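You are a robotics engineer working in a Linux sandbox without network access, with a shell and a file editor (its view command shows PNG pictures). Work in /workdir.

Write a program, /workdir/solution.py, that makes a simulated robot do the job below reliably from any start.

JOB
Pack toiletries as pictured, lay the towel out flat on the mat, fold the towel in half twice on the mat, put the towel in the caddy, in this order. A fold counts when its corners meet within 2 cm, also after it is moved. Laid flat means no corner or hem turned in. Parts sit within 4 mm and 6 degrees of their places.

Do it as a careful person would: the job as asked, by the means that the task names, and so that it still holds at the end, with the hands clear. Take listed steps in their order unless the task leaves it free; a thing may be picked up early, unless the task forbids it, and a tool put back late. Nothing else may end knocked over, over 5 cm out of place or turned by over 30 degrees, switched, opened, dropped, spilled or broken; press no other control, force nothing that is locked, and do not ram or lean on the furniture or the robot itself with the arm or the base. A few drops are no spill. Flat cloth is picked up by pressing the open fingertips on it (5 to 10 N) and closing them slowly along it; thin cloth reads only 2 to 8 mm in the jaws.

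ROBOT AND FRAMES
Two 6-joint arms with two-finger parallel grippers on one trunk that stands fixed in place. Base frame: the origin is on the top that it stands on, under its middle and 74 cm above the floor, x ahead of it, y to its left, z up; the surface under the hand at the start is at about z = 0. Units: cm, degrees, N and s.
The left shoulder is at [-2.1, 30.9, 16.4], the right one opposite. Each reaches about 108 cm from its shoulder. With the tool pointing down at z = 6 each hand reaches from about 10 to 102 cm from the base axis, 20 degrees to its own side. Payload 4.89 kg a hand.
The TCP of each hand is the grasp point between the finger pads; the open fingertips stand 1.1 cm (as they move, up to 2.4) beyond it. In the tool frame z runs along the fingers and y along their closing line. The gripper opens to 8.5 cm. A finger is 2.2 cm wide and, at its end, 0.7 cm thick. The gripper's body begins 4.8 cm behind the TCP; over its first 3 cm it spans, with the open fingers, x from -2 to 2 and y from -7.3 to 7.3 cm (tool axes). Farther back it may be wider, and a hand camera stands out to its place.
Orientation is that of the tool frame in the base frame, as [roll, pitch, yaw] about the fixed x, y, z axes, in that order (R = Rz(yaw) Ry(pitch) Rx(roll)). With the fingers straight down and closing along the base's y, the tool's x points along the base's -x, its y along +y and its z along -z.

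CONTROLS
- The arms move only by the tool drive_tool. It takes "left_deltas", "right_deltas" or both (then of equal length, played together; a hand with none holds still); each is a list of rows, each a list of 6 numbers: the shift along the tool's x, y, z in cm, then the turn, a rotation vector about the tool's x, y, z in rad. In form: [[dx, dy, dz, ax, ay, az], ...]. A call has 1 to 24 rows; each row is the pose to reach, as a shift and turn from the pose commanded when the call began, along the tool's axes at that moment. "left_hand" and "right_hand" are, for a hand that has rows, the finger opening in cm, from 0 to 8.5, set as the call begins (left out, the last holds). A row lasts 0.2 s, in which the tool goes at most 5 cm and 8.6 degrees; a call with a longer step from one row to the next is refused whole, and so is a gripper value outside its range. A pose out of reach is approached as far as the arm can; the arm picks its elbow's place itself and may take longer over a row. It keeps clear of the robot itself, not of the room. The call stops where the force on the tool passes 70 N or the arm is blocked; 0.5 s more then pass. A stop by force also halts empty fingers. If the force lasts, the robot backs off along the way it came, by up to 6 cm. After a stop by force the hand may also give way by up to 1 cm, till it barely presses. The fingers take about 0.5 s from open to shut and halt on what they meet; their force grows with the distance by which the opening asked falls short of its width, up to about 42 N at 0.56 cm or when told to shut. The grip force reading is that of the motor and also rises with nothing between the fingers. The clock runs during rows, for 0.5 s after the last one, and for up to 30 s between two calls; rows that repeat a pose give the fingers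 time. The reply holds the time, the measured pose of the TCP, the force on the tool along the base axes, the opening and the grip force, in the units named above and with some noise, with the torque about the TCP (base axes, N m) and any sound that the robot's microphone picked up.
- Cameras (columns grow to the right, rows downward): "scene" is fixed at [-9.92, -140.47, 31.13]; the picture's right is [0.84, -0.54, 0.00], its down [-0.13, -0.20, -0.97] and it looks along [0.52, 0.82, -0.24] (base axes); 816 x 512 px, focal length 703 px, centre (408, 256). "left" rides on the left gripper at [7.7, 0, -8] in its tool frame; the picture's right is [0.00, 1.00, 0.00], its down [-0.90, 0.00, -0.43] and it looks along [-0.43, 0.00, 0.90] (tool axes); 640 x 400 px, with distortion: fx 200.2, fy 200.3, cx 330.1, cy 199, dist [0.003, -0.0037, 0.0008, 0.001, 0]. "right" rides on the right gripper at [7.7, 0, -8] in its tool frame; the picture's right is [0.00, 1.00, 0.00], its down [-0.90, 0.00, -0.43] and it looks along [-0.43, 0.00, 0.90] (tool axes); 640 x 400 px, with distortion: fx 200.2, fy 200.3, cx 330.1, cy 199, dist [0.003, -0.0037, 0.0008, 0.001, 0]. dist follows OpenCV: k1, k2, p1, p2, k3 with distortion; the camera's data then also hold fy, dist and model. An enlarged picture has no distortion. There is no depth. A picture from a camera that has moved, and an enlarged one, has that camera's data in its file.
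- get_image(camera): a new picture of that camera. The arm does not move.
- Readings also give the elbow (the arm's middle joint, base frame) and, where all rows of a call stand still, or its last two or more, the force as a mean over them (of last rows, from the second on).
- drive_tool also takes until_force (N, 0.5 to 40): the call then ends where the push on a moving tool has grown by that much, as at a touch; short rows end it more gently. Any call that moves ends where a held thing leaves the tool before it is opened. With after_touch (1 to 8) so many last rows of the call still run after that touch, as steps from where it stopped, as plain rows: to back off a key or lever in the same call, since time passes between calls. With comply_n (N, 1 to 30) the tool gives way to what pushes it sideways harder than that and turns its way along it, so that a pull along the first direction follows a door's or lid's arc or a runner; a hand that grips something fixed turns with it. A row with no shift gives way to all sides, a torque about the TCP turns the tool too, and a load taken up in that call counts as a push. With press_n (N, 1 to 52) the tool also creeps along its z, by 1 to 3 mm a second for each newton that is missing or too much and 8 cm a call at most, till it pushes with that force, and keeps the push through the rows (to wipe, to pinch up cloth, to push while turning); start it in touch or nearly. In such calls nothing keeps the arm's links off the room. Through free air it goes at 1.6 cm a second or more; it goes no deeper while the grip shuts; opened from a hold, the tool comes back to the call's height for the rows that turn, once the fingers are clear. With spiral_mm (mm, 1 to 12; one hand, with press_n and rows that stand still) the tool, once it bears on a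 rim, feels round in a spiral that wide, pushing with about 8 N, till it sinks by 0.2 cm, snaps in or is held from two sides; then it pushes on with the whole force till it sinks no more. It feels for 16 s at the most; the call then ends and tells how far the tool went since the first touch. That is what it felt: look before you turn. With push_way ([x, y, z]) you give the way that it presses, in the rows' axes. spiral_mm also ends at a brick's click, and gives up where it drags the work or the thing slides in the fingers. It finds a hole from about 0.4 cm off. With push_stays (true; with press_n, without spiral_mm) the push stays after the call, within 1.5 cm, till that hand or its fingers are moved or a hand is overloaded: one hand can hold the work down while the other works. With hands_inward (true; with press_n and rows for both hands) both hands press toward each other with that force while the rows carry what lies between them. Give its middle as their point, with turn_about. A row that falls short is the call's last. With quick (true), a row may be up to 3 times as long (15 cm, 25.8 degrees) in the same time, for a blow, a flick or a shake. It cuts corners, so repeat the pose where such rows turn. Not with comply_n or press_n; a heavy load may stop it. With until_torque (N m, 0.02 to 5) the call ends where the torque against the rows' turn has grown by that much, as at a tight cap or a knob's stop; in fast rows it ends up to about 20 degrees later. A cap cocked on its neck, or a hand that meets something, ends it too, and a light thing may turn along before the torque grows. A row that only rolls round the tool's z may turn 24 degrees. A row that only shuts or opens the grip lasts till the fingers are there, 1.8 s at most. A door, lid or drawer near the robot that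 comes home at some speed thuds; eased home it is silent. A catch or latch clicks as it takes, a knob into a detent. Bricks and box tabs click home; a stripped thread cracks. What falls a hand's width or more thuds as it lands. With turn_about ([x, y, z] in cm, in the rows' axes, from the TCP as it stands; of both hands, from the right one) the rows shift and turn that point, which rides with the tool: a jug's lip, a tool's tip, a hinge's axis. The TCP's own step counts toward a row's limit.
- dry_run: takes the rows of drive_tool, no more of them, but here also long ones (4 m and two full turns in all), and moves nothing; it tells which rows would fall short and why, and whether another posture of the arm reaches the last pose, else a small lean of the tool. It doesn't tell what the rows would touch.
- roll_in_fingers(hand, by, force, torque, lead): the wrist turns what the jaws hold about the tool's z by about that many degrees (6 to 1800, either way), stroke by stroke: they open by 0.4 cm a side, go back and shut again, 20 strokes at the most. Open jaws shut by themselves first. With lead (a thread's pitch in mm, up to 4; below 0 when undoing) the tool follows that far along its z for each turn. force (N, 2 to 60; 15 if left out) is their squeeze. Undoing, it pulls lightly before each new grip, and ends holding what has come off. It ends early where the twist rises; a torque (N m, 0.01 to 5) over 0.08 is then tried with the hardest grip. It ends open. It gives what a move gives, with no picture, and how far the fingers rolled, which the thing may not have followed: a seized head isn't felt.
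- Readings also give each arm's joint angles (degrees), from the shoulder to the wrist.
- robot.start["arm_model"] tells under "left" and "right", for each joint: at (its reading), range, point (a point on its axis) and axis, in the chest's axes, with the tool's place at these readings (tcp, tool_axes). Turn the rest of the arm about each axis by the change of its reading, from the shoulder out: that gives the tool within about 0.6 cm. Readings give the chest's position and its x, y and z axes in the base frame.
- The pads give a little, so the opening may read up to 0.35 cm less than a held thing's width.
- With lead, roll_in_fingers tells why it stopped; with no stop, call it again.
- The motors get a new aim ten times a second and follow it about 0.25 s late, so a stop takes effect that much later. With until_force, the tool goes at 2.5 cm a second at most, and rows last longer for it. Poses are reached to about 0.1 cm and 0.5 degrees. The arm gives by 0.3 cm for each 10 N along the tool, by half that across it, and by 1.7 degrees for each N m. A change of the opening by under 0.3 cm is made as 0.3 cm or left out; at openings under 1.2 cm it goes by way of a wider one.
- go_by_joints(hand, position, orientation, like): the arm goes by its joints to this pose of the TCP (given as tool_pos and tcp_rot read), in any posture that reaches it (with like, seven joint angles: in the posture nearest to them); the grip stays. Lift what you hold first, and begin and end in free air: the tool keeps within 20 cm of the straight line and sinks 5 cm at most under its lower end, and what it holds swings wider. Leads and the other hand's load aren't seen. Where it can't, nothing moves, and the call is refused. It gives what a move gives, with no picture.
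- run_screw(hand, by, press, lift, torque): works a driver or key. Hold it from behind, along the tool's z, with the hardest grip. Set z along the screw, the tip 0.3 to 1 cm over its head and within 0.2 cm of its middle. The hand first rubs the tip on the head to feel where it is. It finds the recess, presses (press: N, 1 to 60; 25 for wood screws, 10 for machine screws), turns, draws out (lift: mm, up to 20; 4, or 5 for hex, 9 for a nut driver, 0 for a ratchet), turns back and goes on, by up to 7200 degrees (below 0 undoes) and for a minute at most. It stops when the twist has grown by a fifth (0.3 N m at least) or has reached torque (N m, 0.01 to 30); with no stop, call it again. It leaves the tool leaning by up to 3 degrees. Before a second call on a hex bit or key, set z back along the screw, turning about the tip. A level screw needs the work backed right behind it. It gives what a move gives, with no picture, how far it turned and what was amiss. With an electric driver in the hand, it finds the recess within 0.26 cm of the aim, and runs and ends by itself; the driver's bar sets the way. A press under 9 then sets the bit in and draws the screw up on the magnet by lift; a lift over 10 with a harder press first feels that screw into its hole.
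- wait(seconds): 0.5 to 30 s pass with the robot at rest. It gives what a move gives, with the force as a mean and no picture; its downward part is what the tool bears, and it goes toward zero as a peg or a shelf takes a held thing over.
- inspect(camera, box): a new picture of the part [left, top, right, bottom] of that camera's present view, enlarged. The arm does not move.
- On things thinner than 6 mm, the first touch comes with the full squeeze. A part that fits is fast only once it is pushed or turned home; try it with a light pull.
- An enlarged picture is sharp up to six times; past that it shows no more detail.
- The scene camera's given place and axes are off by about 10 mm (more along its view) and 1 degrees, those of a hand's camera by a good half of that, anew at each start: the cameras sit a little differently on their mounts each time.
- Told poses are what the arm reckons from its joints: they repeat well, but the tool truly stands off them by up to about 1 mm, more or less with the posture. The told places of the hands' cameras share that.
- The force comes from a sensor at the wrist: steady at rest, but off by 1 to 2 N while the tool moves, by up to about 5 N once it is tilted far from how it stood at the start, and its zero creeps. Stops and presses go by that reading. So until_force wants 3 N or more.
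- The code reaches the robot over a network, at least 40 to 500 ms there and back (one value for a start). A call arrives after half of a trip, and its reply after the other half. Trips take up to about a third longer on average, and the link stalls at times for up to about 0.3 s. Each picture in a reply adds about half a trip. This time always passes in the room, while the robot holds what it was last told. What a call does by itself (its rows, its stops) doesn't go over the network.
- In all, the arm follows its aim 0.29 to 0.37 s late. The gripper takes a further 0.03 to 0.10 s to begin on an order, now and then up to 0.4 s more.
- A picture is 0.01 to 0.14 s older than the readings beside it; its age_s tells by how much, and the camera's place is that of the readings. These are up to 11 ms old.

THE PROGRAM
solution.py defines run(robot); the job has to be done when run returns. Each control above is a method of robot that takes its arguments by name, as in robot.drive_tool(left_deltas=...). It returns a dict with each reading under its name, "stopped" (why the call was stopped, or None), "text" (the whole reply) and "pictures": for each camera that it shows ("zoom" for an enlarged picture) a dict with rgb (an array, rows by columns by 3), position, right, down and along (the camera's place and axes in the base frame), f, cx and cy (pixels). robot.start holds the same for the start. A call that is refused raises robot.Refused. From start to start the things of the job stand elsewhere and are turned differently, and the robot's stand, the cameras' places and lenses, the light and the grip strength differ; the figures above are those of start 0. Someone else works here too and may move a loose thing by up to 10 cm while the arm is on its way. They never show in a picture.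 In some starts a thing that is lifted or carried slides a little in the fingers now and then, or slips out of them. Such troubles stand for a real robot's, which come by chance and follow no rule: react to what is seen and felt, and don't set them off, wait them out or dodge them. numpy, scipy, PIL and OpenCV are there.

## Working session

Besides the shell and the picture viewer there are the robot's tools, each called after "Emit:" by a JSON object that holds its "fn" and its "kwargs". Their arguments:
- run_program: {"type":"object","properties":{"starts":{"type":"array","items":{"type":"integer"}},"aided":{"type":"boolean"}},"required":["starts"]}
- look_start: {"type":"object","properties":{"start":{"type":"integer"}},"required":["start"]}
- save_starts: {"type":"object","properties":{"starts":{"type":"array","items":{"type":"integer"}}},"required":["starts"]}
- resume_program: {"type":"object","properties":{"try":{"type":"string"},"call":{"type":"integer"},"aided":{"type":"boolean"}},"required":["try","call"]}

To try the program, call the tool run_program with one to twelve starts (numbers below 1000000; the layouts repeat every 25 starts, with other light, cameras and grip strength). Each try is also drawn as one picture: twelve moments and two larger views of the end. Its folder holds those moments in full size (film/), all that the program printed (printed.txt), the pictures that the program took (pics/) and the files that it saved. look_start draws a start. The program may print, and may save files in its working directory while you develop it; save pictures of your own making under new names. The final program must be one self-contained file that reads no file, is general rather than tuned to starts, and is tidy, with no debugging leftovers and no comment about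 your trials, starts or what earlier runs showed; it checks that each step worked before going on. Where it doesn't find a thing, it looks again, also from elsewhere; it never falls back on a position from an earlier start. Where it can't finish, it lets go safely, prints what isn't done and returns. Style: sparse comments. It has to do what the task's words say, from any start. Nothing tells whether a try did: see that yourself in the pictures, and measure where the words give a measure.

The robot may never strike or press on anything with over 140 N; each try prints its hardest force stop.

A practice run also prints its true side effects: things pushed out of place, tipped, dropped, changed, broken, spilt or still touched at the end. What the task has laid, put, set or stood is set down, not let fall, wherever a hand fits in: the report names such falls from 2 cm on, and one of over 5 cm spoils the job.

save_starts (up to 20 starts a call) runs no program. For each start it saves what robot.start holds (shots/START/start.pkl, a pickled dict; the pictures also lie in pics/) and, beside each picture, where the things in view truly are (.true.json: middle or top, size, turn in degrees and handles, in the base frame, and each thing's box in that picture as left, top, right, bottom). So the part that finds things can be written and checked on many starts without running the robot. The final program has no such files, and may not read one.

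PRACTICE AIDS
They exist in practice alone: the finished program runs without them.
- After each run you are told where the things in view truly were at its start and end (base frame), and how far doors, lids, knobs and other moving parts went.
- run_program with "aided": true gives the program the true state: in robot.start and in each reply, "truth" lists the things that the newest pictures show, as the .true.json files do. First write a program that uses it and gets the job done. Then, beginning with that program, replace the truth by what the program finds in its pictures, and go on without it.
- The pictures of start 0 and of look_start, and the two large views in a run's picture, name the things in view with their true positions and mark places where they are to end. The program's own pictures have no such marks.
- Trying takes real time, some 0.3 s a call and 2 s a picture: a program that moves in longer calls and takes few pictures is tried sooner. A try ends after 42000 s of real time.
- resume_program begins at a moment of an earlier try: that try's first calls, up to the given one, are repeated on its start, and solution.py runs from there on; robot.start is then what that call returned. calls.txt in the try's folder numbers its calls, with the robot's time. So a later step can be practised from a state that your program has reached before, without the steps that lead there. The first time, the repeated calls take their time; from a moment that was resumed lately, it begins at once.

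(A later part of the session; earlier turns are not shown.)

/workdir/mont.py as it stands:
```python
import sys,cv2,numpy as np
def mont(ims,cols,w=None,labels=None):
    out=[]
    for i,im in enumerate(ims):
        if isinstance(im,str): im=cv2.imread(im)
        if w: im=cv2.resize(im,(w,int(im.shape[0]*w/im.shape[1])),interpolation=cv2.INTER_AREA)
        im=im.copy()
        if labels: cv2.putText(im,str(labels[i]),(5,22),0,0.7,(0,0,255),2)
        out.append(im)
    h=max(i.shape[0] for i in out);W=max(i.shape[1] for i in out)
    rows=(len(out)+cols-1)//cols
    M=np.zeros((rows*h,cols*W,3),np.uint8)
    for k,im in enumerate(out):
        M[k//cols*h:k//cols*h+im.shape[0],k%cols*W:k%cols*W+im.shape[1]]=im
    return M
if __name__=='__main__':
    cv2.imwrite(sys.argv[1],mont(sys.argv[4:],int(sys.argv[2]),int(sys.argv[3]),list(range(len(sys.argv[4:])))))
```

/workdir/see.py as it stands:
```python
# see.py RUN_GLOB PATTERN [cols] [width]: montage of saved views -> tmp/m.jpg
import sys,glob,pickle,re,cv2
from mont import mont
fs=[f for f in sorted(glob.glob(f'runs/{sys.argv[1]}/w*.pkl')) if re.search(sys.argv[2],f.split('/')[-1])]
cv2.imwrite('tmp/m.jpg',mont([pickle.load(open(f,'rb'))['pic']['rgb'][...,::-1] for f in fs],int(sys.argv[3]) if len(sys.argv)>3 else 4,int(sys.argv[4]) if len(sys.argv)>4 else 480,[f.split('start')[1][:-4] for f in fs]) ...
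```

Emit:
{"fn": "run_program", "kwargs": {"starts": [0,2,3,6,7,8,9,12,14,16,19,23], "aided": true}}

```text
start 0: the program ran to its end; ended at 247 s after 111 calls; force stops 0; side effects: none; picture: runs/021_start0/film.png
truly, at the start (base frame, cm): caddy middle [29.3, -91.4, 1.6], turned -90.0 degrees; soap dish middle [29.2, -68.5, 1.3], turned -92.0 degrees; pink soap middle [37.7, -68.8, 1.6], turned -87.0 degrees; travel shampoo middle [43.5, -77.0, 5.1], turned -2.0 degrees; soap dish lid middle [46.0, -69.0, 1.5], turned -92.0 degrees; shampoo cap middle [32.5, -76.7, 1.3], turned 88.0 degrees; towel middle [33.1, -20.4, 0.4], its own corners [[21.3, 3.8, 0.3], [17.3, -40.1, 0.5], [44.6, -43.6, 0.4], [48.3, -0.3, 0.3]], 100% lying open; mat top [38.5, -33.0, 0.2], turned -90.0 degrees; caddy top [24.6, -91.4, 0.4], turned -90.0 degrees; mosquito trap middle [47.0, 4.5, 6.8], turned -90.0 degrees; emergency lantern middle [47.3, 16.4, 7.5], turned -90.0 degrees; white toiletry tray middle [37.6, -71.3, 0.6], turned -92.0 degrees; green lead middle [32.0, 13.8, 0.2]; wifi router middle [48.1, 27.8, 7.3], turned -90.0 degrees; yellow lead middle [22.5, 10.3, 0.2]
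truly, at the end (base frame, cm): caddy middle [29.4, -91.8, 1.6], turned -91.0 degrees; soap dish middle [42.2, -88.2, 1.3], turned -91.0 degrees; travel shampoo middle [42.1, -97.8, 5.1], turned -91.0 degrees; soap dish lid middle [42.2, -88.2, 2.6], turned -91.0 degrees; shampoo cap middle [42.1, -97.8, 9.5], turned 89.0 degrees; towel middle [33.1, -20.4, 0.4], its own corners [[21.3, 3.8, 0.3], [17.3, -40.1, 0.5], [44.6, -43.6, 0.4], [48.3, -0.3, 0.3]], 100% lying open; mat top [38.5, -33.0, 0.2], turned -90.0 degrees; caddy top [24.7, -91.7, 0.4], turned -91.0 degrees; caddy leaflet middle [64.6, -82.0, 13.3], turned -90.0 degrees; white toiletry tray middle [37.2, -71.3, 0.6], turned -92.0 degrees; charging chart middle [63.9, 39.0, 18.7], turned -90.0 degrees

start 2: the program crashed; ended at 279 s after 145 calls; force stops 0; side effects: none; picture: runs/021_start2/film.png
truly, at the start (base frame, cm): caddy middle [32.4, -62.6, 1.6], turned -88.0 degrees; soap dish middle [29.8, -39.4, 1.3], turned -90.0 degrees; pink soap middle [38.3, -39.4, 1.6], turned -85.0 degrees; travel shampoo middle [44.3, -47.5, 5.1], turned 0.0 degrees; soap dish lid middle [46.6, -39.4, 1.5], turned -90.0 degrees; shampoo cap middle [33.3, -47.5, 1.3], turned 90.0 degrees; towel middle [38.0, 10.5, 0.4], its own corners [[29.3, 35.7, 0.7], [20.0, -7.4, 0.4], [46.8, -14.0, 0.4], [54.9, 29.1, 1.0]], 100% lying open; mat top [38.5, -3.0, 0.2], turned -90.0 degrees; caddy top [27.7, -62.7, 0.4], turned -88.0 degrees
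truly, at the end (base frame, cm): caddy middle [31.3, -62.5, 1.6], turned -89.0 degrees; soap dish middle [43.8, -58.3, 1.3], turned -89.0 degrees; pink soap middle [43.7, -58.4, 2.0], turned -88.0 degrees; travel shampoo middle [33.3, -66.4, 5.1], turned -179.0 degrees; soap dish lid middle [43.8, -58.3, 2.6], turned -89.0 degrees; shampoo cap middle [32.8, -47.5, 1.3], turned 90.0 degrees; towel middle [38.0, 10.5, 0.4], its own corners [[29.3, 35.7, 0.7], [20.0, -7.4, 0.4], [46.8, -14.0, 0.4], [54.9, 29.1, 1.0]], 100% lying open; mat top [38.5, -3.0, 0.2], turned -90.0 degrees; caddy top [26.6, -62.7, 0.4], turned -89.0 degrees; white toiletry tray middle [37.8, -41.9, 0.6], turned -90.0 degrees; caddy leaflet middle [64.6, -52.0, 13.3], turned -90.0 degrees; emergency lantern middle [47.3, 46.4, 7.5], turned -90.0 degrees; charging chart middle [63.8, 69.0, 18.7], turned -90.0 degrees; mosquito trap middle [46.2, 35.5, 6.9], turned -87.0 degrees; green lead middle [32.0, 43.8, 0.2]; yellow lead middle [22.5, 40.3, 0.2]
truly, parts that move: light switch rocker turns from -7 (shut) to 7 (open) degrees: 7 at the start, 7 to 7 on the way, 7 at the end
Traceback (most recent call last):
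  File "solution.py", line 831, in run
    try: (globals().get('dev_run') or _plain_run)(SPY)
         ~~~~~~~~~~~~~~~~~~~~~~~~~~~~~~~~~~~~~~~~^^^^^
  File "solution.py", line 781, in run
    Packer(rig.right).run()
    ~~~~~~~~~~~~~~~~~~~~~^^
  File "solution.py", line 507, in run
    self.pack(part)
    ~~~~~~~~~^^^^^^
  File "solution.py", line 516, in pack
    sightings = self.find(part)
  File "solution.py", line 620, in find
    raise Unfinished(f"the {part.name} was not found")
<run_path>.Unfinished: the shampoo was not found

start 3: the program ran to its end; ended at 203 s after 112 calls; force stops 0; side effects: none; picture: runs/021_start3/film.png
truly, at the start (base frame, cm): caddy middle [36.1, -41.2, 1.6], turned -90.0 degrees; soap dish middle [32.0, -18.7, 1.3], turned -90.0 degrees; pink soap middle [40.5, -18.7, 1.6], turned -85.0 degrees; travel shampoo middle [46.5, -26.8, 5.1], turned 0.0 degrees; soap dish lid middle [48.8, -18.7, 1.5], turned -90.0 degrees; shampoo cap middle [35.5, -26.8, 1.3], turned 90.0 degrees; towel middle [37.9, 29.8, 0.4], its own corners [[21.7, 51.1, 1.0], [26.3, 7.3, 0.4], [53.8, 9.3, 0.4], [48.1, 50.4, 0.3]], 100% lying open; mat top [38.5, 17.0, 0.2], turned -90.0 degrees; caddy top [31.4, -41.2, 0.4], turned -90.0 degrees; caddy leaflet middle [64.6, -32.0, 13.3], turned -90.0 degrees; white toiletry tray middle [40.5, -21.2, 0.6], turned -90.0 degrees
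truly, at the end (base frame, cm): caddy middle [36.2, -41.3, 1.6], turned -90.0 degrees; soap dish middle [49.0, -37.4, 1.3], turned -90.0 degrees; pink soap middle [48.9, -37.5, 2.0], turned -90.0 degrees; travel shampoo middle [49.0, -47.0, 5.1], turned -90.0 degrees; soap dish lid middle [49.0, -37.4, 2.6], turned -90.0 degrees; shampoo cap middle [49.0, -47.0, 9.5], turned 92.0 degrees; towel middle [37.9, 29.8, 0.4], its own corners [[21.7, 51.1, 1.0], [26.3, 7.3, 0.4], [53.8, 9.3, 0.4], [48.1, 50.4, 0.3]], 100% lying open; mat top [38.5, 17.0, 0.2], turned -90.0 degrees; caddy top [31.5, -41.3, 0.4], turned -90.0 degrees; caddy leaflet middle [64.6, -32.0, 13.3], turned -90.0 degrees; white toiletry tray middle [39.8, -21.2, 0.6], turned -90.0 degrees; mosquito trap middle [46.6, 55.4, 6.9], turned -94.0 degrees; emergency lantern middle [47.3, 66.4, 7.5], turned -90.0 degrees; green lead middle [32.0, 63.8, 0.2]; yellow lead middle [22.5, 60.3, 0.2]; wifi router middle [48.1, 77.8, 7.3], turned -90.0 degrees

start 6: the program ran to its end; ended at 205 s after 115 calls; force stops 0; side effects: none; picture: runs/021_start6/film.png
truly, at the start (base frame, cm): caddy middle [34.5, -92.2, 1.6], turned -89.0 degrees; soap dish middle [30.7, -69.4, 1.3], turned -89.0 degrees; pink soap middle [39.2, -69.3, 1.6], turned -84.0 degrees; travel shampoo middle [45.3, -77.4, 5.1], turned 1.0 degrees; soap dish lid middle [47.5, -69.3, 1.5], turned -89.0 degrees; shampoo cap middle [34.3, -77.5, 1.3], turned 91.0 degrees; towel middle [34.6, -21.3, 0.4], its own corners [[21.6, 2.2, 1.0], [19.6, -41.8, 0.4], [47.1, -44.2, 0.4], [49.1, -0.2, 0.3]], 100% lying open; mat top [38.5, -33.0, 0.2], turned -90.0 degrees; caddy top [29.8, -92.3, 0.4], turned -89.0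 degrees; mosquito trap middle [47.0, 4.5, 6.8], turned -90.0 degrees; emergency lantern middle [47.3, 16.4, 7.5], turned -90.0 degrees; green lead middle [32.0, 13.8, 0.2]; yellow lead middle [22.5, 10.3, 0.2]; wifi router middle [48.1, 27.8, 7.3], turned -90.0 degrees; white toiletry tray middle [39.2, -71.8, 0.6], turned -89.0 degrees; green small plug middle [34.2, 28.5, 0.5], turned 0.0 degrees
truly, at the end (base frame, cm): caddy middle [34.5, -92.2, 1.6], turned -89.0 degrees; soap dish middle [47.1, -88.3, 1.3], turned -89.0 degrees; travel shampoo middle [47.3, -97.8, 5.1], turned -89.0 degrees; soap dish lid middle [47.1, -88.3, 2.6], turned -89.0 degrees; shampoo cap middle [47.3, -97.8, 9.5], turned 90.0 degrees; towel middle [34.6, -21.3, 0.4], its own corners [[21.6, 2.2, 1.0], [19.6, -41.8, 0.4], [47.1, -44.2, 0.4], [49.1, -0.2, 0.3]], 100% lying open; mat top [38.5, -33.0, 0.2], turned -90.0 degrees; caddy top [29.8, -92.3, 0.4], turned -89.0 degrees; caddy leaflet middle [64.6, -82.0, 13.3], turned -90.0 degrees; white toiletry tray middle [39.2, -71.8, 0.6], turned -89.0 degrees; charging chart middle [63.9, 39.0, 18.7], turned -90.0 degrees

start 7: the program ran to its end; ended at 227 s after 116 calls; force stops 0; side effects: none; picture: runs/021_start7/film.png
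truly, at the start (base frame, cm): caddy middle [36.3, -43.6, 1.6], turned -89.0 degrees; soap dish middle [28.3, -19.3, 1.3], turned -95.0 degrees; pink soap middle [36.8, -20.0, 1.6], turned -90.0 degrees; travel shampoo middle [42.1, -28.5, 5.1], turned -5.0 degrees; soap dish lid middle [45.0, -20.6, 1.5], turned -95.0 degrees; shampoo cap middle [31.1, -27.6, 1.3], turned 85.0 degrees; towel middle [36.8, 28.9, 0.4], its own corners [[23.5, 52.1, 1.0], [22.3, 8.1, 0.4], [49.8, 6.3, 0.4], [50.6, 49.8, 0.5]], 100% lying open; mat top [38.5, 17.0, 0.2], turned -90.0 degrees; caddy top [31.6, -43.6, 0.4], turned -89.0 degrees; caddy leaflet middle [64.6, -32.0, 13.3], turned -90.0 degrees; white toiletry tray middle [36.6, -22.5, 0.6], turned -95.0 degrees
truly, at the end (base frame, cm): caddy middle [36.5, -43.7, 1.6], turned -90.0 degrees; soap dish middle [49.2, -39.8, 1.3], turned -90.0 degrees; pink soap middle [49.4, -39.9, 2.0], turned -89.0 degrees; travel shampoo middle [49.3, -49.4, 5.1], turned -90.0 degrees; soap dish lid middle [49.2, -39.8, 2.6], turned -90.0 degrees; shampoo cap middle [49.3, -49.4, 9.5], turned 86.0 degrees; towel middle [36.8, 28.9, 0.4], its own corners [[23.5, 52.1, 1.0], [22.3, 8.1, 0.4], [49.8, 6.3, 0.4], [50.6, 49.8, 0.5]], 100% lying open; mat top [38.5, 17.0, 0.2], turned -90.0 degrees; caddy top [31.8, -43.7, 0.4], turned -90.0 degrees; caddy leaflet middle [64.6, -32.0, 13.3], turned -90.0 degrees; mosquito trap middle [47.0, 54.5, 6.8], turned -90.0 degrees; emergency lantern middle [47.3, 66.4, 7.5], turned -90.0 degrees; white toiletry tray middle [36.0, -22.4, 0.6], turned -95.0 degrees; green lead middle [32.0, 63.8, 0.2]; yellow lead middle [22.5, 60.3, 0.2]

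start 8: the program ran to its end; ended at 225 s after 110 calls; force stops 0; side effects: none; picture: runs/021_start8/film.png
truly, at the start (base frame, cm): caddy middle [31.1, -61.9, 1.6], turned -94.0 degrees; soap dish middle [31.5, -38.5, 1.3], turned -90.0 degrees; pink soap middle [40.0, -38.5, 1.6], turned -85.0 degrees; travel shampoo middle [46.0, -46.6, 5.1], turned 0.0 degrees; soap dish lid middle [48.3, -38.5, 1.5], turned -90.0 degrees; shampoo cap middle [35.0, -46.6, 1.3], turned 90.0 degrees; towel middle [37.8, 10.8, 0.5], its own corners [[23.0, 33.2, 1.0], [25.0, -10.7, 0.4], [52.3, -10.6, 0.4], [48.9, 29.9, 1.5]], 99% lying open; mat top [38.5, -3.0, 0.2], turned -90.0 degrees; caddy top [26.4, -61.5, 0.4], turned -94.0 degrees; mosquito trap middle [47.0, 34.5, 6.8], turned -90.0 degrees
truly, at the end (base frame, cm): caddy middle [31.1, -61.9, 1.6], turned -94.0 degrees; soap dish middle [44.0, -59.0, 1.3], turned -94.0 degrees; pink soap middle [43.9, -59.0, 2.0], turned -94.0 degrees; travel shampoo middle [43.3, -68.5, 5.1], turned -94.0 degrees; soap dish lid middle [44.0, -59.0, 2.6], turned -94.0 degrees; shampoo cap middle [43.3, -68.5, 9.5], turned 86.0 degrees; towel middle [37.8, 10.8, 0.5], its own corners [[23.0, 33.2, 1.0], [25.0, -10.7, 0.4], [52.3, -10.6, 0.4], [48.9, 29.9, 1.5]], 99% lying open; mat top [38.5, -3.0, 0.2], turned -90.0 degrees; caddy top [26.4, -61.5, 0.4], turned -94.0 degrees; caddy leaflet middle [64.6, -52.0, 13.3], turned -90.0 degrees; white toiletry tray middle [39.5, -41.0, 0.6], turned -90.0 degrees; emergency lantern middle [47.3, 46.4, 7.5], turned -90.0 degrees; wifi router middle [48.1, 57.8, 7.3], turned -90.0 degrees; charging chart middle [63.8, 69.0, 18.7], turned -90.0 degrees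; green lead middle [32.0, 43.8, 0.2]; mosquito trap middle [47.0, 34.5, 6.8], turned -90.0 degrees

start 9: the program ran to its end; ended at 293 s after 127 calls; force stops 0; side effects: none; picture: runs/021_start9/film.png
truly, at the start (base frame, cm): caddy middle [33.4, -92.8, 1.6], turned -93.0 degrees; soap dish middle [28.5, -68.5, 1.3], turned -91.0 degrees; pink soap middle [37.0, -68.7, 1.6], turned -86.0 degrees; travel shampoo middle [42.8, -76.9, 5.1], turned -1.0 degrees; soap dish lid middle [45.3, -68.9, 1.5], turned -91.0 degrees; shampoo cap middle [31.8, -76.7, 1.3], turned 89.0 degrees; towel middle [42.1, -21.4, 0.4], its own corners [[27.9, 1.2, 0.3], [28.6, -43.0, 0.4], [56.2, -43.2, 0.4], [54.9, 0.8, 0.8]], 100% lying open; mat top [38.5, -33.0, 0.2], turned -90.0 degrees; caddy top [28.7, -92.5, 0.4], turned -93.0 degrees; mosquito trap middle [46.7, 4.7, 6.8], turned -93.0 degrees; emergency lantern middle [47.3, 16.4, 7.5], turned -90.0 degrees; green lead middle [32.0, 13.8, 0.2]; wifi router middle [48.1, 27.8, 7.3], turned -90.0 degrees; white toiletry tray middle [37.0, -71.2, 0.6], turned -91.0 degrees; green small plug middle [34.2, 28.5, 0.5], turned 0.0 degrees; green wide plug middle [29.8, 28.7, 0.5], turned 0.0 degrees
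truly, at the end (base frame, cm): caddy middle [33.4, -93.0, 1.6], turned -93.0 degrees; soap dish middle [46.3, -89.9, 1.3], turned -93.0 degrees; travel shampoo middle [45.8, -99.5, 5.1], turned -93.0 degrees; soap dish lid middle [46.3, -89.9, 2.6], turned -93.0 degrees; shampoo cap middle [45.8, -99.5, 9.5], turned 85.0 degrees; towel middle [42.1, -21.4, 0.4], its own corners [[27.9, 1.2, 0.3], [28.6, -43.0, 0.4], [56.2, -43.2, 0.4], [54.9, 0.8, 0.8]], 100% lying open; mat top [38.5, -33.0, 0.2], turned -90.0 degrees; caddy top [28.8, -92.7, 0.4], turned -93.0 degrees; caddy leaflet middle [64.3, -81.9, 13.3], turned -90.0 degrees; white toiletry tray middle [36.3, -71.2, 0.6], turned -91.0 degrees; charging chart middle [63.9, 39.0, 18.7], turned -90.0 degrees

start 12: the program ran to its end; ended at 288 s after 143 calls; force stops 0; side effects: none; picture: runs/021_start12/film.png
truly, at the start (base frame, cm): caddy middle [36.4, -41.8, 1.6], turned -88.0 degrees; soap dish middle [30.2, -18.6, 1.3], turned -90.0 degrees; pink soap middle [38.7, -18.6, 1.6], turned -85.0 degrees; travel shampoo middle [44.7, -26.7, 5.1], turned 0.0 degrees; soap dish lid middle [47.0, -18.6, 1.5], turned -90.0 degrees; shampoo cap middle [33.7, -26.7, 1.3], turned 90.0 degrees; towel middle [33.6, 30.9, 0.4], its own corners [[20.7, 54.5, 0.3], [18.6, 10.4, 0.4], [46.0, 8.0, 0.4], [47.7, 51.7, 0.2]], 100% lying open; mat top [38.5, 17.0, 0.2], turned -90.0 degrees; caddy top [31.7, -42.0, 0.4], turned -88.0 degrees; caddy leaflet middle [64.6, -32.0, 13.3], turned -90.0 degrees; white toiletry tray middle [38.7, -21.1, 0.6], turned -90.0 degrees
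truly, at the end (base frame, cm): caddy middle [36.5, -41.9, 1.6], turned -88.0 degrees; soap dish middle [49.1, -37.6, 1.3], turned -88.0 degrees; pink soap middle [49.1, -37.6, 2.0], turned -88.0 degrees; travel shampoo middle [49.5, -47.2, 5.1], turned -88.0 degrees; soap dish lid middle [49.1, -37.6, 2.6], turned -88.0 degrees; shampoo cap middle [49.5, -47.2, 9.5], turned 101.0 degrees; towel middle [33.6, 30.9, 0.4], its own corners [[20.7, 54.5, 0.3], [18.6, 10.4, 0.4], [46.0, 8.0, 0.4], [47.7, 51.7, 0.2]], 100% lying open; mat top [38.5, 17.0, 0.2], turned -90.0 degrees; caddy top [31.8, -42.1, 0.4], turned -88.0 degrees; caddy leaflet middle [64.6, -32.0, 13.3], turned -90.0 degrees; mosquito trap middle [46.2, 55.7, 6.9], turned -93.0 degrees; white toiletry tray middle [38.0, -21.1, 0.6], turned -90.0 degrees; emergency lantern middle [47.3, 66.4, 7.5], turned -90.0 degrees; green lead middle [32.0, 63.8, 0.2]

start 14: the program ran to its end; ended at 295 s after 136 calls; force stops 0; side effects: none; picture: runs/021_start14/film.png
truly, at the start (base frame, cm): caddy middle [33.2, -91.1, 1.6], turned -89.0 degrees; soap dish middle [31.5, -68.5, 1.3], turned -90.0 degrees; pink soap middle [40.0, -68.5, 1.6], turned -85.0 degrees; travel shampoo middle [46.0, -76.6, 5.1], turned 0.0 degrees; soap dish lid middle [48.3, -68.5, 1.5], turned -90.0 degrees; shampoo cap middle [35.0, -76.6, 1.3], turned 90.0 degrees; towel middle [33.8, -19.8, 0.4], its own corners [[23.7, 5.0, 0.8], [16.6, -38.5, 0.3], [43.6, -44.0, 0.4], [50.4, -0.5, 0.3]], 100% lying open; mat top [38.5, -33.0, 0.2], turned -90.0 degrees; caddy top [28.5, -91.2, 0.4], turned -89.0 degrees; mosquito trap middle [47.0, 4.5, 6.8], turned -90.0 degrees; emergency lantern middle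 [47.3, 16.4, 7.5], turned -90.0 degrees; green lead middle [32.0, 13.8, 0.2]; white toiletry tray middle [40.0, -71.0, 0.6], turned -90.0 degrees; yellow lead middle [22.5, 10.3, 0.2]; wifi router middle [48.1, 27.8, 7.3], turned -90.0 degrees
truly, at the end (base frame, cm): caddy middle [33.3, -91.3, 1.6], turned -89.0 degrees; soap dish middle [45.8, -87.3, 1.3], turned -89.0 degrees; pink soap middle [45.9, -87.4, 2.0], turned -89.0 degrees; travel shampoo middle [46.1, -96.9, 5.1], turned -89.0 degrees; soap dish lid middle [45.8, -87.3, 2.6], turned -89.0 degrees; shampoo cap middle [46.1, -96.9, 9.5], turned 91.0 degrees; towel middle [33.8, -19.8, 0.4], its own corners [[23.7, 5.0, 0.8], [16.6, -38.5, 0.3], [43.6, -44.0, 0.4], [50.4, -0.5, 0.3]], 100% lying open; mat top [38.5, -33.0, 0.2], turned -90.0 degrees; caddy top [28.6, -91.4, 0.4], turned -89.0 degrees; caddy leaflet middle [64.9, -82.5, 13.3], turned -90.0 degrees; white toiletry tray middle [40.0, -71.0, 0.6], turned -90.0 degrees; battery pack middle [47.1, 61.2, 6.9], turned -90.0 degrees; charging chart middle [63.9, 39.0, 18.7], turned -90.0 degrees

start 16: the program ran to its end; ended at 204 s after 107 calls; force stops 0; side effects: none; picture: runs/021_start16/film.png
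truly, at the start (base frame, cm): caddy middle [36.0, -41.6, 1.6], turned -90.0 degrees; soap dish middle [31.5, -18.5, 1.3], turned -90.0 degrees; pink soap middle [40.0, -18.5, 1.6], turned -85.0 degrees; travel shampoo middle [46.0, -26.6, 5.1], turned 0.0 degrees; soap dish lid middle [48.3, -18.5, 1.5], turned -90.0 degrees; shampoo cap middle [35.0, -26.6, 1.3], turned 90.0 degrees; towel middle [38.5, 29.1, 0.4], its own corners [[26.7, 53.2, 0.3], [22.6, 9.3, 0.4], [50.0, 5.8, 0.4], [53.2, 49.7, 0.9]], 100% lying open; mat top [38.5, 17.0, 0.2], turned -90.0 degrees; caddy top [31.3, -41.6, 0.4], turned -90.0 degrees; caddy leaflet middle [64.6, -32.0, 13.3], turned -90.0 degrees; white toiletry tray middle [40.0, -21.0, 0.6], turned -90.0 degrees; mosquito trap middle [47.0, 54.5, 6.8], turned -90.0 degrees
truly, at the end (base frame, cm): caddy middle [36.0, -41.7, 1.6], turned -91.0 degrees; soap dish middle [48.7, -38.0, 1.3], turned -91.0 degrees; pink soap middle [48.7, -38.1, 2.0], turned -90.0 degrees; travel shampoo middle [48.7, -47.6, 5.1], turned -91.0 degrees; soap dish lid middle [48.7, -38.0, 2.6], turned -91.0 degrees; shampoo cap middle [48.7, -47.6, 9.5], turned 91.0 degrees; towel middle [38.5, 29.1, 0.4], its own corners [[26.7, 53.2, 0.3], [22.6, 9.3, 0.4], [50.0, 5.8, 0.4], [53.2, 49.7, 0.9]], 100% lying open; mat top [38.5, 17.0, 0.2], turned -90.0 degrees; caddy top [31.3, -41.6, 0.4], turned -91.0 degrees; caddy leaflet middle [64.6, -32.0, 13.3], turned -90.0 degrees; mosquito trap middle [47.0, 54.5, 6.8], turned -90.0 degrees; white toiletry tray middle [39.3, -21.0, 0.6], turned -90.0 degrees; emergency lantern middle [47.3, 66.4, 7.5], turned -90.0 degrees; green lead middle [32.0, 63.8, 0.2]; yellow lead middle [22.5, 60.3, 0.2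]

start 19: the program crashed; ended at 477 s after 212 calls; force stops 0; side effects: none; picture: runs/021_start19/film.png
truly, at the start (base frame, cm): caddy middle [36.5, -37.1, 1.6], turned -92.0 degrees; soap dish middle [22.2, -14.2, 1.3], turned -87.0 degrees; pink soap middle [30.7, -13.8, 1.6], turned -82.0 degrees; travel shampoo middle [37.1, -21.6, 5.1], turned 3.0 degrees; soap dish lid middle [39.0, -13.4, 1.5], turned -87.0 degrees; shampoo cap middle [26.1, -22.1, 1.3], turned 93.0 degrees; towel middle [37.0, 34.7, 0.5], its own corners [[17.9, 53.5, 0.3], [27.9, 11.3, 0.4], [54.9, 16.2, 0.4], [44.6, 54.8, 2.0]], 100% lying open; mat top [38.5, 22.0, 0.2], turned -90.0 degrees; caddy top [31.8, -36.9, 0.4], turned -92.0 degrees; caddy leaflet middle [64.6, -27.0, 13.3], turned -90.0 degrees; white toiletry tray middle [30.8, -16.3, 0.6], turned -87.0 degrees; mosquito trap middle [47.0, 59.5, 6.8], turned -90.0 degrees
truly, at the end (base frame, cm): caddy middle [36.7, -37.3, 1.6], turned -93.0 degrees; soap dish middle [49.6, -34.1, 1.3], turned -93.0 degrees; travel shampoo middle [49.0, -43.7, 5.1], turned -93.0 degrees; soap dish lid middle [49.6, -34.1, 2.6], turned -93.0 degrees; shampoo cap middle [36.6, -41.3, 1.7], turned -2.0 degrees; towel middle [37.0, 34.7, 0.5], its own corners [[17.9, 53.5, 0.3], [27.9, 11.3, 0.4], [54.9, 16.2, 0.4], [44.6, 54.8, 2.0]], 100% lying open; caddy top [32.0, -37.0, 0.4], turned -93.0 degrees; white toiletry tray middle [29.4, -16.3, 0.6], turned -88.0 degrees; caddy leaflet middle [64.6, -27.0, 13.3], turned -90.0 degrees; mosquito trap middle [47.0, 59.5, 6.8], turned -90.0 degrees; emergency lantern middle [47.3, 71.4, 7.5], turned -90.0 degrees; green lead middle [32.0, 68.8, 0.2]; yellow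 lead middle [22.5, 65.3, 0.2]
Traceback (most recent call last):
  File "solution.py", line 831, in run
    try: (globals().get('dev_run') or _plain_run)(SPY)
         ~~~~~~~~~~~~~~~~~~~~~~~~~~~~~~~~~~~~~~~~^^^^^
  File "solution.py", line 781, in run
    Packer(rig.right).run()
    ~~~~~~~~~~~~~~~~~~~~~^^
  File "solution.py", line 513, in run
    raise Unfinished(f"the {part.name} would not go into its place")
<run_path>.Unfinished: the shampoo cap would not go into its place

start 23: the program ran to its end; ended at 210 s after 112 calls; force stops 0; side effects: none; picture: runs/021_start23/film.png
truly, at the start (base frame, cm): caddy middle [36.0, -43.1, 1.6], turned -91.0 degrees; soap dish middle [31.5, -18.5, 1.3], turned -90.0 degrees; pink soap middle [40.0, -18.5, 1.6], turned -85.0 degrees; travel shampoo middle [46.0, -26.6, 5.1], turned 0.0 degrees; soap dish lid middle [48.3, -18.5, 1.5], turned -90.0 degrees; towel middle [33.6, 29.6, 0.4], its own corners [[16.9, 50.5, 0.4], [22.3, 6.8, 0.4], [49.8, 9.3, 0.4], [43.9, 52.7, 0.1]], 100% lying open; mat top [38.5, 17.0, 0.2], turned -90.0 degrees; caddy leaflet middle [64.6, -32.0, 13.3], turned -90.0 degrees; light switch rocker middle [73.5, -65.0, 45.3], turned to 7.0 degrees (shut -7.0, open 7.0)
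truly, at the end (base frame, cm): caddy middle [36.0, -43.1, 1.6], turned -91.0 degrees; soap dish middle [48.8, -39.5, 1.3], turned -91.0 degrees; pink soap middle [48.7, -39.6, 2.0], turned -91.0 degrees; travel shampoo middle [48.7, -49.1, 5.1], turned -91.0 degrees; soap dish lid middle [48.8, -39.5, 2.6], turned -91.0 degrees; shampoo cap middle [48.7, -49.1, 9.5], turned 89.0 degrees; towel middle [33.6, 29.6, 0.4], its own corners [[16.9, 50.5, 0.4], [22.3, 6.8, 0.4], [49.8, 9.3, 0.4], [43.9, 52.7, 0.1]], 100% lying open; mat top [38.5, 17.0, 0.2], turned -90.0 degrees; caddy top [31.3, -43.0, 0.4], turned -91.0 degrees; caddy leaflet middle [64.6, -32.0, 13.3], turned -90.0 degrees; mosquito trap middle [47.0, 54.8, 6.9], turned -90.0 degrees; emergency lantern middle [47.3, 66.4, 7.5], turned -90.0 degrees; white toiletry tray middle [39.5, -21.0, 0.6], turned -90.0 degrees; light switch rocker middle [73.5, -65.0, 45.3], turned to 7.0 degrees (shut -7.0, open 7.0); green lead middle [32.0, 63.8, 0.2]; yellow lead middle [22.5, 60.3, 0.2]
truly, parts that move: light switch rocker turns from -7 (shut) to 7 (open) degrees: 7 at the start, 7 to 7 on the way, 7 at the end
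```

```bash
cd /workdir && cat > lg.sh <<'E'
#!/bin/bash
# lg.sh RUN FROM TO : compact log between call numbers
awk -v a=$2 -v b=$3 '/^[0-9]+ /{n=$1} /^w[0-9]+/{n=substr($1,2,3)+0} n>=a&&n<=b' runs/$1/log.txt | sed -E "s/'(right|left)_hand'/h/; s/'until_force'/uf/; s/'press_n'/pn/; s/stopped in row//; s/ +/ /g; s/, /,/g; s/-?180\.0,-?0\.[01],//; s/-?179\.[89],-?0\.[01],//" | cut -c1-${4:-200}
E
chmod +x lg.sh; for d in runs/021_*; do echo "== $d"; grep -B1 -E "SETBACK" $d/log.txt | grep -v '^--' | sed -E 's/ +/ /g; s/File "solution.py", //g' | cut -c1-190; done; grep -B2 "white toiletry" runs/021_start{3,16}/log.txt | cut -c1-230
```

```text
== runs/021_start0
== runs/021_start12
 = soap dish [30.2, -18.7, 1.3] -91.0 0
 # SETBACK [' line 694, in carry', ' expect(arm.move(*(pose @ inv(held) for pose in stops), step=1.6))', ' ~~~~~~^^^^^^^^^^^^^^^^^^^^^^^^^^^^^^^^^^^^^^^^^^^^^^^^^^^^^^^^^^^']
 = travel shampoo [43.6, -26.7, 5.1] 0.0 0
 # SETBACK [' line 694, in carry', ' expect(arm.move(*(pose @ inv(held) for pose in stops), step=1.6))', ' ~~~~~~^^^^^^^^^^^^^^^^^^^^^^^^^^^^^^^^^^^^^^^^^^^^^^^^^^^^^^^^^^^']
== runs/021_start14
 # close [ 48.33 -68.39 0.42 89.84] [[0.16 0.98] [1.18 0.96] [5. 0. ]]
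 # SETBACK [' line 649, in pick', ' expect(apart(pose, self.poses[part]) < 0.5 and sightings[-1].agreement(pose) > 0.75)', ' ~~~~~~^^^^^^^^^^^^^^^^^^^^^^^^^^^^^^^^^^^^^^^^^^^^^^^^^^^^^^^^^^^
 = travel shampoo [46.3, -76.6, 5.1] -2.0 0
 # SETBACK [' line 694, in carry', ' expect(arm.move(*(pose @ inv(held) for pose in stops), step=1.6))', ' ~~~~~~^^^^^^^^^^^^^^^^^^^^^^^^^^^^^^^^^^^^^^^^^^^^^^^^^^^^^^^^^^^']
== runs/021_start16
== runs/021_start19
 = shampoo cap [24.7, -20.4, 1.7] 18.0 90
 # SETBACK [' line 694, in carry', ' expect(arm.move(*(pose @ inv(held) for pose in stops), step=1.6))', ' ~~~~~~^^^^^^^^^^^^^^^^^^^^^^^^^^^^^^^^^^^^^^^^^^^^^^^^^^^^^^^^^^^']
115 resettle r t=245.4 p=[37.39, -34.15, 8.18] r=[180.0, -0.3, 86.9] F=[1.1, 0.3, -0.5] o=4.16 g=0.1 
 # SETBACK [' line 507, in run', ' self.pack(part)', ' ~~~~~~~~~^^^^^^']
 = shampoo cap [38.2, -34.3, 1.7] 176.0 90
 # SETBACK [' line 717, in resettle', ' self.grip(part, size[1], shifted(grasp, z=3), grasp)', ' ~~~~~~~~~^^^^^^^^^^^^^^^^^^^^^^^^^^^^^^^^^^^^^^^^^^^']
139 resettle r t=301.6 p=[37.14, -34.32, 8.63] r=[-179.7, 0.3, 87.1] F=[0.6, -0.1, 0.1] o=4.16 g=0.0 
 # SETBACK [' line 507, in run', ' self.pack(part)', ' ~~~~~~~~~^^^^^^']
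151 resettle r t=328.7 p=[37.17, -37.27, 7.41] r=[-179.7, 34.9, 87.4] F=[0.3, -0.6, -0.2] o=4.16 g=0.1 
 # SETBACK [' line 507, in run', ' self.pack(part)', ' ~~~~~~~~~^^^^^^']
163 resettle r t=359.7 p=[37.27, -34.31, 8.31] r=[-179.7, -0.4, 86.9] F=[1.1, 0.9, -0.2] o=4.16 g=0.0 
 # SETBACK [' line 507, in run', ' self.pack(part)', ' ~~~~~~~~~^^^^^^']
175 resettle r t=391.5 p=[37.34, -34.29, 8.17] r=[-179.5, 0.0, 87.2] F=[-0.1, 0.2, 0.2] o=4.16 g=0.0 
 # SETBACK [' line 507, in run', ' self.pack(part)', ' ~~~~~~~~~^^^^^^']
187 resettle r t=419.8 p=[37.36, -34.27, 8.22] r=[180.0, -0.1, 87.3] F=[0.7, 0.2, 0.3] o=4.2 g=0.2 
 # SETBACK [' line 507, in run', ' self.pack(part)', ' ~~~~~~~~~^^^^^^']
199 resettle r t=448.2 p=[37.14, -36.78, 7.28] r=[180.0, 34.8, 87.5] F=[-0.3, -0.4, -0.3] o=4.16 g=0.1 
 # SETBACK [' line 507, in run', ' self.pack(part)', ' ~~~~~~~~~^^^^^^']
 = shampoo cap [36.6, -41.3, 1.7] -1.0 90
 # SETBACK [' line 717, in resettle', ' self.grip(part, size[1], shifted(grasp, z=3), grasp)', ' ~~~~~~~~~^^^^^^^^^^^^^^^^^^^^^^^^^^^^^^^^^^^^^^^^^^^']
== runs/021_start2
 = travel shampoo [35.1, -66.3, 1.8] -176.0 90
 # SETBACK [' line 694, in carry', ' expect(arm.move(*(pose @ inv(held) for pose in stops), step=1.6))', ' ~~~~~~^^^^^^^^^^^^^^^^^^^^^^^^^^^^^^^^^^^^^^^^^^^^^^^^^^^^^^^^^^^']
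 = travel shampoo [33.1, -62.5, 1.8] 168.0 90
 # SETBACK [' line 694, in carry', ' expect(arm.move(*(pose @ inv(held) for pose in stops), step=1.6))', ' ~~~~~~^^^^^^^^^^^^^^^^^^^^^^^^^^^^^^^^^^^^^^^^^^^^^^^^^^^^^^^^^^^']
102 resettle r t=198.4 p=[33.13, -59.66, 8.57] r=[179.9, -0.3, 91.3] F=[-0.1, 0.5, -0.3] o=6.0 g=0.0 
 # SETBACK [' line 507, in run', ' self.pack(part)', ' ~~~~~~~~~^^^^^^']
114 resettle r t=224.2 p=[33.03, -62.4, 11.16] r=[-179.9, 34.7, 91.5] F=[0.6, 0.7, -0.3] o=6.0 g=0.1 
 # SETBACK [' line 507, in run', ' self.pack(part)', ' ~~~~~~~~~^^^^^^']
== runs/021_start23
== runs/021_start3
== runs/021_start6
 # close [ 47.59 -69.27 0.35 90.63] [[0.13 0.98] [1.53 0.97] [5. 0. ]]
 # SETBACK [' line 649, in pick', ' expect(apart(pose, self.poses[part]) < 0.5 and sightings[-1].agreement(pose) > 0.75)', ' ~~~~~~^^^^^^^^^^^^^^^^^^^^^^^^^^^^^^^^^^^^^^^^^^^^^^^^^^^^^^^^^^^
== runs/021_start7
== runs/021_start8
== runs/021_start9
 = travel shampoo [42.3, -77.0, 5.1] -1.0 0
 # SETBACK [' line 694, in carry', ' expect(arm.move(*(pose @ inv(held) for pose in stops), step=1.6))', ' ~~~~~~^^^^^^^^^^^^^^^^^^^^^^^^^^^^^^^^^^^^^^^^^^^^^^^^^^^^^^^^^^^']
runs/021_start3/log.txt-      = shampoo cap [35.5, -26.8, 1.3] 90.0 0
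runs/021_start3/log.txt-      = towel [[21.7, 51.1, 1.0], [26.3, 7.3, 0.4], [53.8, 9.3, 0.4], [48.1, 50.4, 0.3]] 1.8 1.0
runs/021_start3/log.txt:      = white toiletry tray [40.5, -21.2, 0.6] -90.0 0
--
runs/021_start3/log.txt-      = soap dish lid [49.0, -18.7, 1.5] -90.0 0
runs/021_start3/log.txt-      = shampoo cap [34.8, -26.8, 1.3] 90.0 0
runs/021_start3/log.txt:      = white toiletry tray [39.9, -21.2, 0.6] -90.0 0
--
runs/021_start3/log.txt-      = soap dish lid [37.8, -37.3, 5.5] -90.0 1
runs/021_start3/log.txt-      = shampoo cap [34.7, -26.8, 1.3] 90.0 0
runs/021_start3/log.txt:      = white toiletry tray [39.8, -21.2, 0.6] -90.0 0
--
runs/021_start16/log.txt-      = shampoo cap [35.0, -26.6, 1.3] 90.0 0
runs/021_start16/log.txt-      = towel [[26.7, 53.2, 0.3], [22.6, 9.3, 0.4], [50.0, 5.8, 0.4], [53.2, 49.7, 0.9]] 1.0 1.0
runs/021_start16/log.txt:      = white toiletry tray [40.0, -21.0, 0.6] -90.0 0
--
runs/021_start16/log.txt-      = soap dish lid [48.4, -18.5, 1.5] -90.0 0
runs/021_start16/log.txt-      = shampoo cap [34.3, -26.6, 1.3] 90.0 0
runs/021_start16/log.txt:      = white toiletry tray [39.3, -20.9, 0.6] -90.0 0
--
runs/021_start16/log.txt-      = soap dish lid [36.4, -37.8, 5.4] -90.0 1
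runs/021_start16/log.txt-      = shampoo cap [34.2, -26.6, 1.3] 90.0 0
runs/021_start16/log.txt:      = white toiletry tray [39.3, -21.0, 0.6] -90.0 0
```

```bash
cd /workdir && ./lg.sh 021_start3 44 60; echo; ./lg.sh 021_start2 72 80 260;  ./lg.sh 021_start2 88 94 260; ./lg.sh 021_start2 112 125; python3 see.py 021_start2 'w1(1[6-9]|2)' 4 480
```

```text
44 place r t=83.9 p=[48.91,-37.4,4.3] r=[-179.9,-0.3,90.2] F=[-0.8,1.0,0.5] o=5.0 g=0.1 {h: 5.0} 
45 rise r t=85.2 p=[48.9,-37.4,7.31] r=[-179.9,-0.3,90.2] F=[-0.2,0.4,0.1] o=5.0 g=0.1 
46 look_down_on r t=87.1 p=[48.89,-43.07,14.54] r=[-179.9,-0.3,90.2] F=[-0.1,0.6,1.0] o=5.0 g=0.0 
w047_look_down_on_r
 # seated soap [0. 0. 0.] [0. 0. 0.] 0.95 5.00 [ 36.15 -41.19 0. 0.17]
48 look_down_on r t=89.6 p=[48.91,-24.36,14.37] r=[89.7] F=[-0.2,1.0,1.1] o=5.0 g=0.1 
w049_look_down_on_r
50 look_down_on r t=91.9 p=[41.85,-17.43,14.47] r=[179.8,0.2,90.2] F=[-0.5,0.8,0.1] o=5.0 g=0.1 
w051_look_down_on_r
 # upright dish lid [ 48.84 -18.66 0.36 89.89] 0.41
 # hollow dish lid 0.31
 # hollow dish lid 0.31
52 pick r t=94.0 p=[48.85,-18.68,14.47] r=[179.9,0.2,89.7] F=[-0.6,0.2,-0.3] o=7.53 g=0.1 {h: 7.5} 
53 pick r t=98.4 p=[48.83,-18.63,5.65] r=[-179.7,0.0,90.2] F=[-0.1,0.1,0.6] o=7.53 g=0.2 {uf: 8} 
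w054_pick_r
 # close [ 48.83 -18.64 0.36 89.87] [[0.21 0.98] [0.72 0.98] [0.38 0.98]]
55 grip r t=100.7 p=[48.82,-18.62,2.59] r=[179.7,-0.3,89.7] F=[-0.2,0.5,0.5] o=7.53 g=0.1 {uf: 6} 
56 grip r t=102.6 p=[48.97,-18.62,2.96] r=[179.0,-0.3,89.7] F=[-0.1,0.7,9.5] o=5.88 g=25.3 {h: 5.2} 
 = travel shampoo [45.7,-26.8,5.0] 0.0 0
 = soap dish lid [49.0,-18.7,1.5] -90.0 0
 = shampoo cap [34.8,-26.8,1.3] 90.0 0
 = white toiletry tray [39.9,-21.2,0.6] -90.0 0
57 carry r t=108.1 p=[37.82,-37.26,6.99] r=[90.2] F=[-1.1,0.0,0.4] o=5.88 g=25.7 
 = travel shampoo [45.6,-26.8,5.1] 0.0 0
 = soap dish lid [37.8,-37.3,5.5] -90.0 1
 = shampoo cap [34.7,-26.8,1.3] 90.0 0
 = white toiletry tray [39.8,-21.2,0.6] -90.0 0
58 carry r t=109.4 p=[38.77,-37.27,6.97] r=[90.2] F=[-1.1,0.6,0.2] o=5.88 g=25.1 
 = soap dish lid [38.7,-37.3,5.5] -90.0 1
w059_place_r
 # slid [0. 0. 0.] [ 36.21 -41.27 0. 0.14]
60 place r t=112.0 p=[48.85,-37.46,7.22] r=[179.1,-0.5,90.2] F=[-0.1,1.0,-0.4] o=5.88 g=26.0 
 = soap dish lid [48.8,-37.5,5.7] -90.0 0

72 look_down_on r t=137.2 p=[44.29,-53.11,14.44] r=[89.8] F=[0.1,-0.1,0.3] o=0.0 g=32.7 
w073_look_down_on_r
74 look_down_on r t=139.4 p=[36.56,-46.91,14.51] r=[-179.9,0.2,89.8] F=[0.5,0.5,0.0] o=0.0 g=31.8 
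w075_look_down_on_r
 # upright shampoo [ 43.8 -47.46 0.35 -179.89] 0.89
 # other [ 43.84 -47.9 0.35 0.2 ] 3.49 0.92
76 pick r t=145.3 p=[43.78,-47.39,14.48] r=[-179.8] F=[-0.1,2.0,0.2] o=4.44 g=0.1 {h: 4.4} 
77 pick r t=146.7 p=[43.84,-47.5,13.48] r=[-179.8] F=[0.1,1.0,0.5] o=4.44 g=0.1 {uf: 8} 
w078_pick_r
 # close [ 43.79 -47.46 0.35 0.1 ] [[1.34 0.93] [0.48 0.96] [0.32 0.96]]
79 grip r t=149.7 p=[43.77,-47.39,8.76] r=[-179.8] F=[0.1,0.7,0.1] o=4.44 g=0.0 {uf: 6} 
80 grip r t=151.7 p=[43.77,-47.39,8.78] r=[-179.8] F=[0.0,1.1,0.2] o=2.81 g=39.0 {h: 2.1} 
 = travel shampoo [43.8,-47.4,5.1] 0.0 1
88 grip r t=169.9 p=[35.22,-66.24,2.78] r=[-171.1,-0.7,94.1] F=[0.3,0.8,0.5] o=6.53 g=0.1 {uf: 6} 
89 grip r t=171.9 p=[35.28,-66.28,3.01] r=[-171.1,-0.5,94.1] F=[-0.4,1.4,4.6] o=4.4 g=38.7 {h: 3.6} 
 = caddy [32.0,-62.8,1.6] -89.0 0
 = soap dish [44.6,-58.7,1.3] -89.0 0
 = pink soap [44.5,-58.9,2.0] -89.0 0
 = travel shampoo [35.2,-66.3,2.1] -175.0 90
 = soap dish lid [44.6,-58.7,2.6] -89.0 0
90 carry r t=174.1 p=[33.06,-59.62,7.05] r=[91.7] F=[-0.9,1.5,-0.4] o=3.6 g=0.1 STOP row 9 (right hand): the held thing left the tool; the commanded pose is now the measured one 
 = travel shampoo [33.1,-62.5,1.8] 168.0 90
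 # SETBACK [' File "solution.py",line 694,in carry',' expect(arm.move(*(pose @ inv(held) for pose in stops),step=1.6))',' ~~~~~~^^^^^^^^^^^^^^^^^^^^^^^^^^^^^^^^^^^^^^^^^^^^^^^^^^^^^^^^^^^']
91 rise r t=175.8 p=[33.05,-59.58,14.47] r=[91.7] F=[-0.7,0.9,-0.3] o=3.6 g=0.0 
92 look_down_on r t=177.3 p=[33.0,-60.65,14.54] r=[90.1] F=[-0.8,1.0,0.2] o=3.6 g=0.2 
w093_look_down_on_r
94 look_down_on r t=179.3 p=[40.12,-60.79,14.46] r=[90.1] F=[-0.1,0.8,-0.5] o=3.6 g=0.0 
112 put_down r t=221.0 p=[33.23,-65.28,7.02] r=[-179.9,34.6,91.5] F=[0.9,0.6,0.2] o=4.4 g=38.4 {uf: 4} STOP row 4 (right hand): touch 
 = travel shampoo [33.2,-66.2,5.1] -179.0 1
113 put_down r t=222.1 p=[33.23,-65.28,7.02] r=[-179.9,34.6,91.5] F=[0.6,0.6,0.0] o=6.0 g=0.0 {h: 6.0} 
 = travel shampoo [33.3,-66.4,5.1] -179.0 0
114 resettle r t=224.2 p=[33.03,-62.4,11.16] r=[-179.9,34.7,91.5] F=[0.6,0.7,-0.3] o=6.0 g=0.1 
 # SETBACK [' File "solution.py",line 507,in run',' self.pack(part)',' ~~~~~~~~~^^^^^^']
115 rise r t=225.6 p=[33.06,-62.42,14.44] r=[-179.9,34.6,91.5] F=[0.5,-0.1,-0.6] o=6.0 g=0.1 
116 look_down_on r t=227.9 p=[33.28,-72.27,14.51] r=[90.1] F=[-0.5,1.7,-0.1] o=6.0 g=0.0 
w117_look_down_on_r
118 look_down_on r t=230.1 p=[40.23,-65.6,14.52] r=[90.1] F=[0.0,0.3,0.3] o=6.0 g=0.0 
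w119_look_down_on_r
 # upright shampoo [ 33.26 -66.3 0.37 1.07] 2.53
 # other [ 32.05 -67.17 0.51 -178.84] 11.91 1.92
120 whereabouts r t=233.6 p=[38.0,-56.67,26.06] r=[90.1] F=[-0.4,0.8,-0.6] o=8.52 g=0.0 {h: 8.5} 
w121_whereabouts_r
122 look_down_on r t=236.4 p=[32.31,-73.49,14.37] r=[89.6] F=[-0.1,0.6,-0.3] o=8.52 g=0.1 
w123_look_down_on_r
124 look_down_on r t=238.7 p=[40.54,-65.28,14.58] r=[90.1] F=[-0.6,0.6,0.1] o=8.52 g=0.0 
w125_look_down_on_r
 # upright shampoo [ 33.29 -66.31 0.4 1.25] 2.11
 # other [ 33.17 -67.43 0.45 -178.55] 8.77 1.90
7
```

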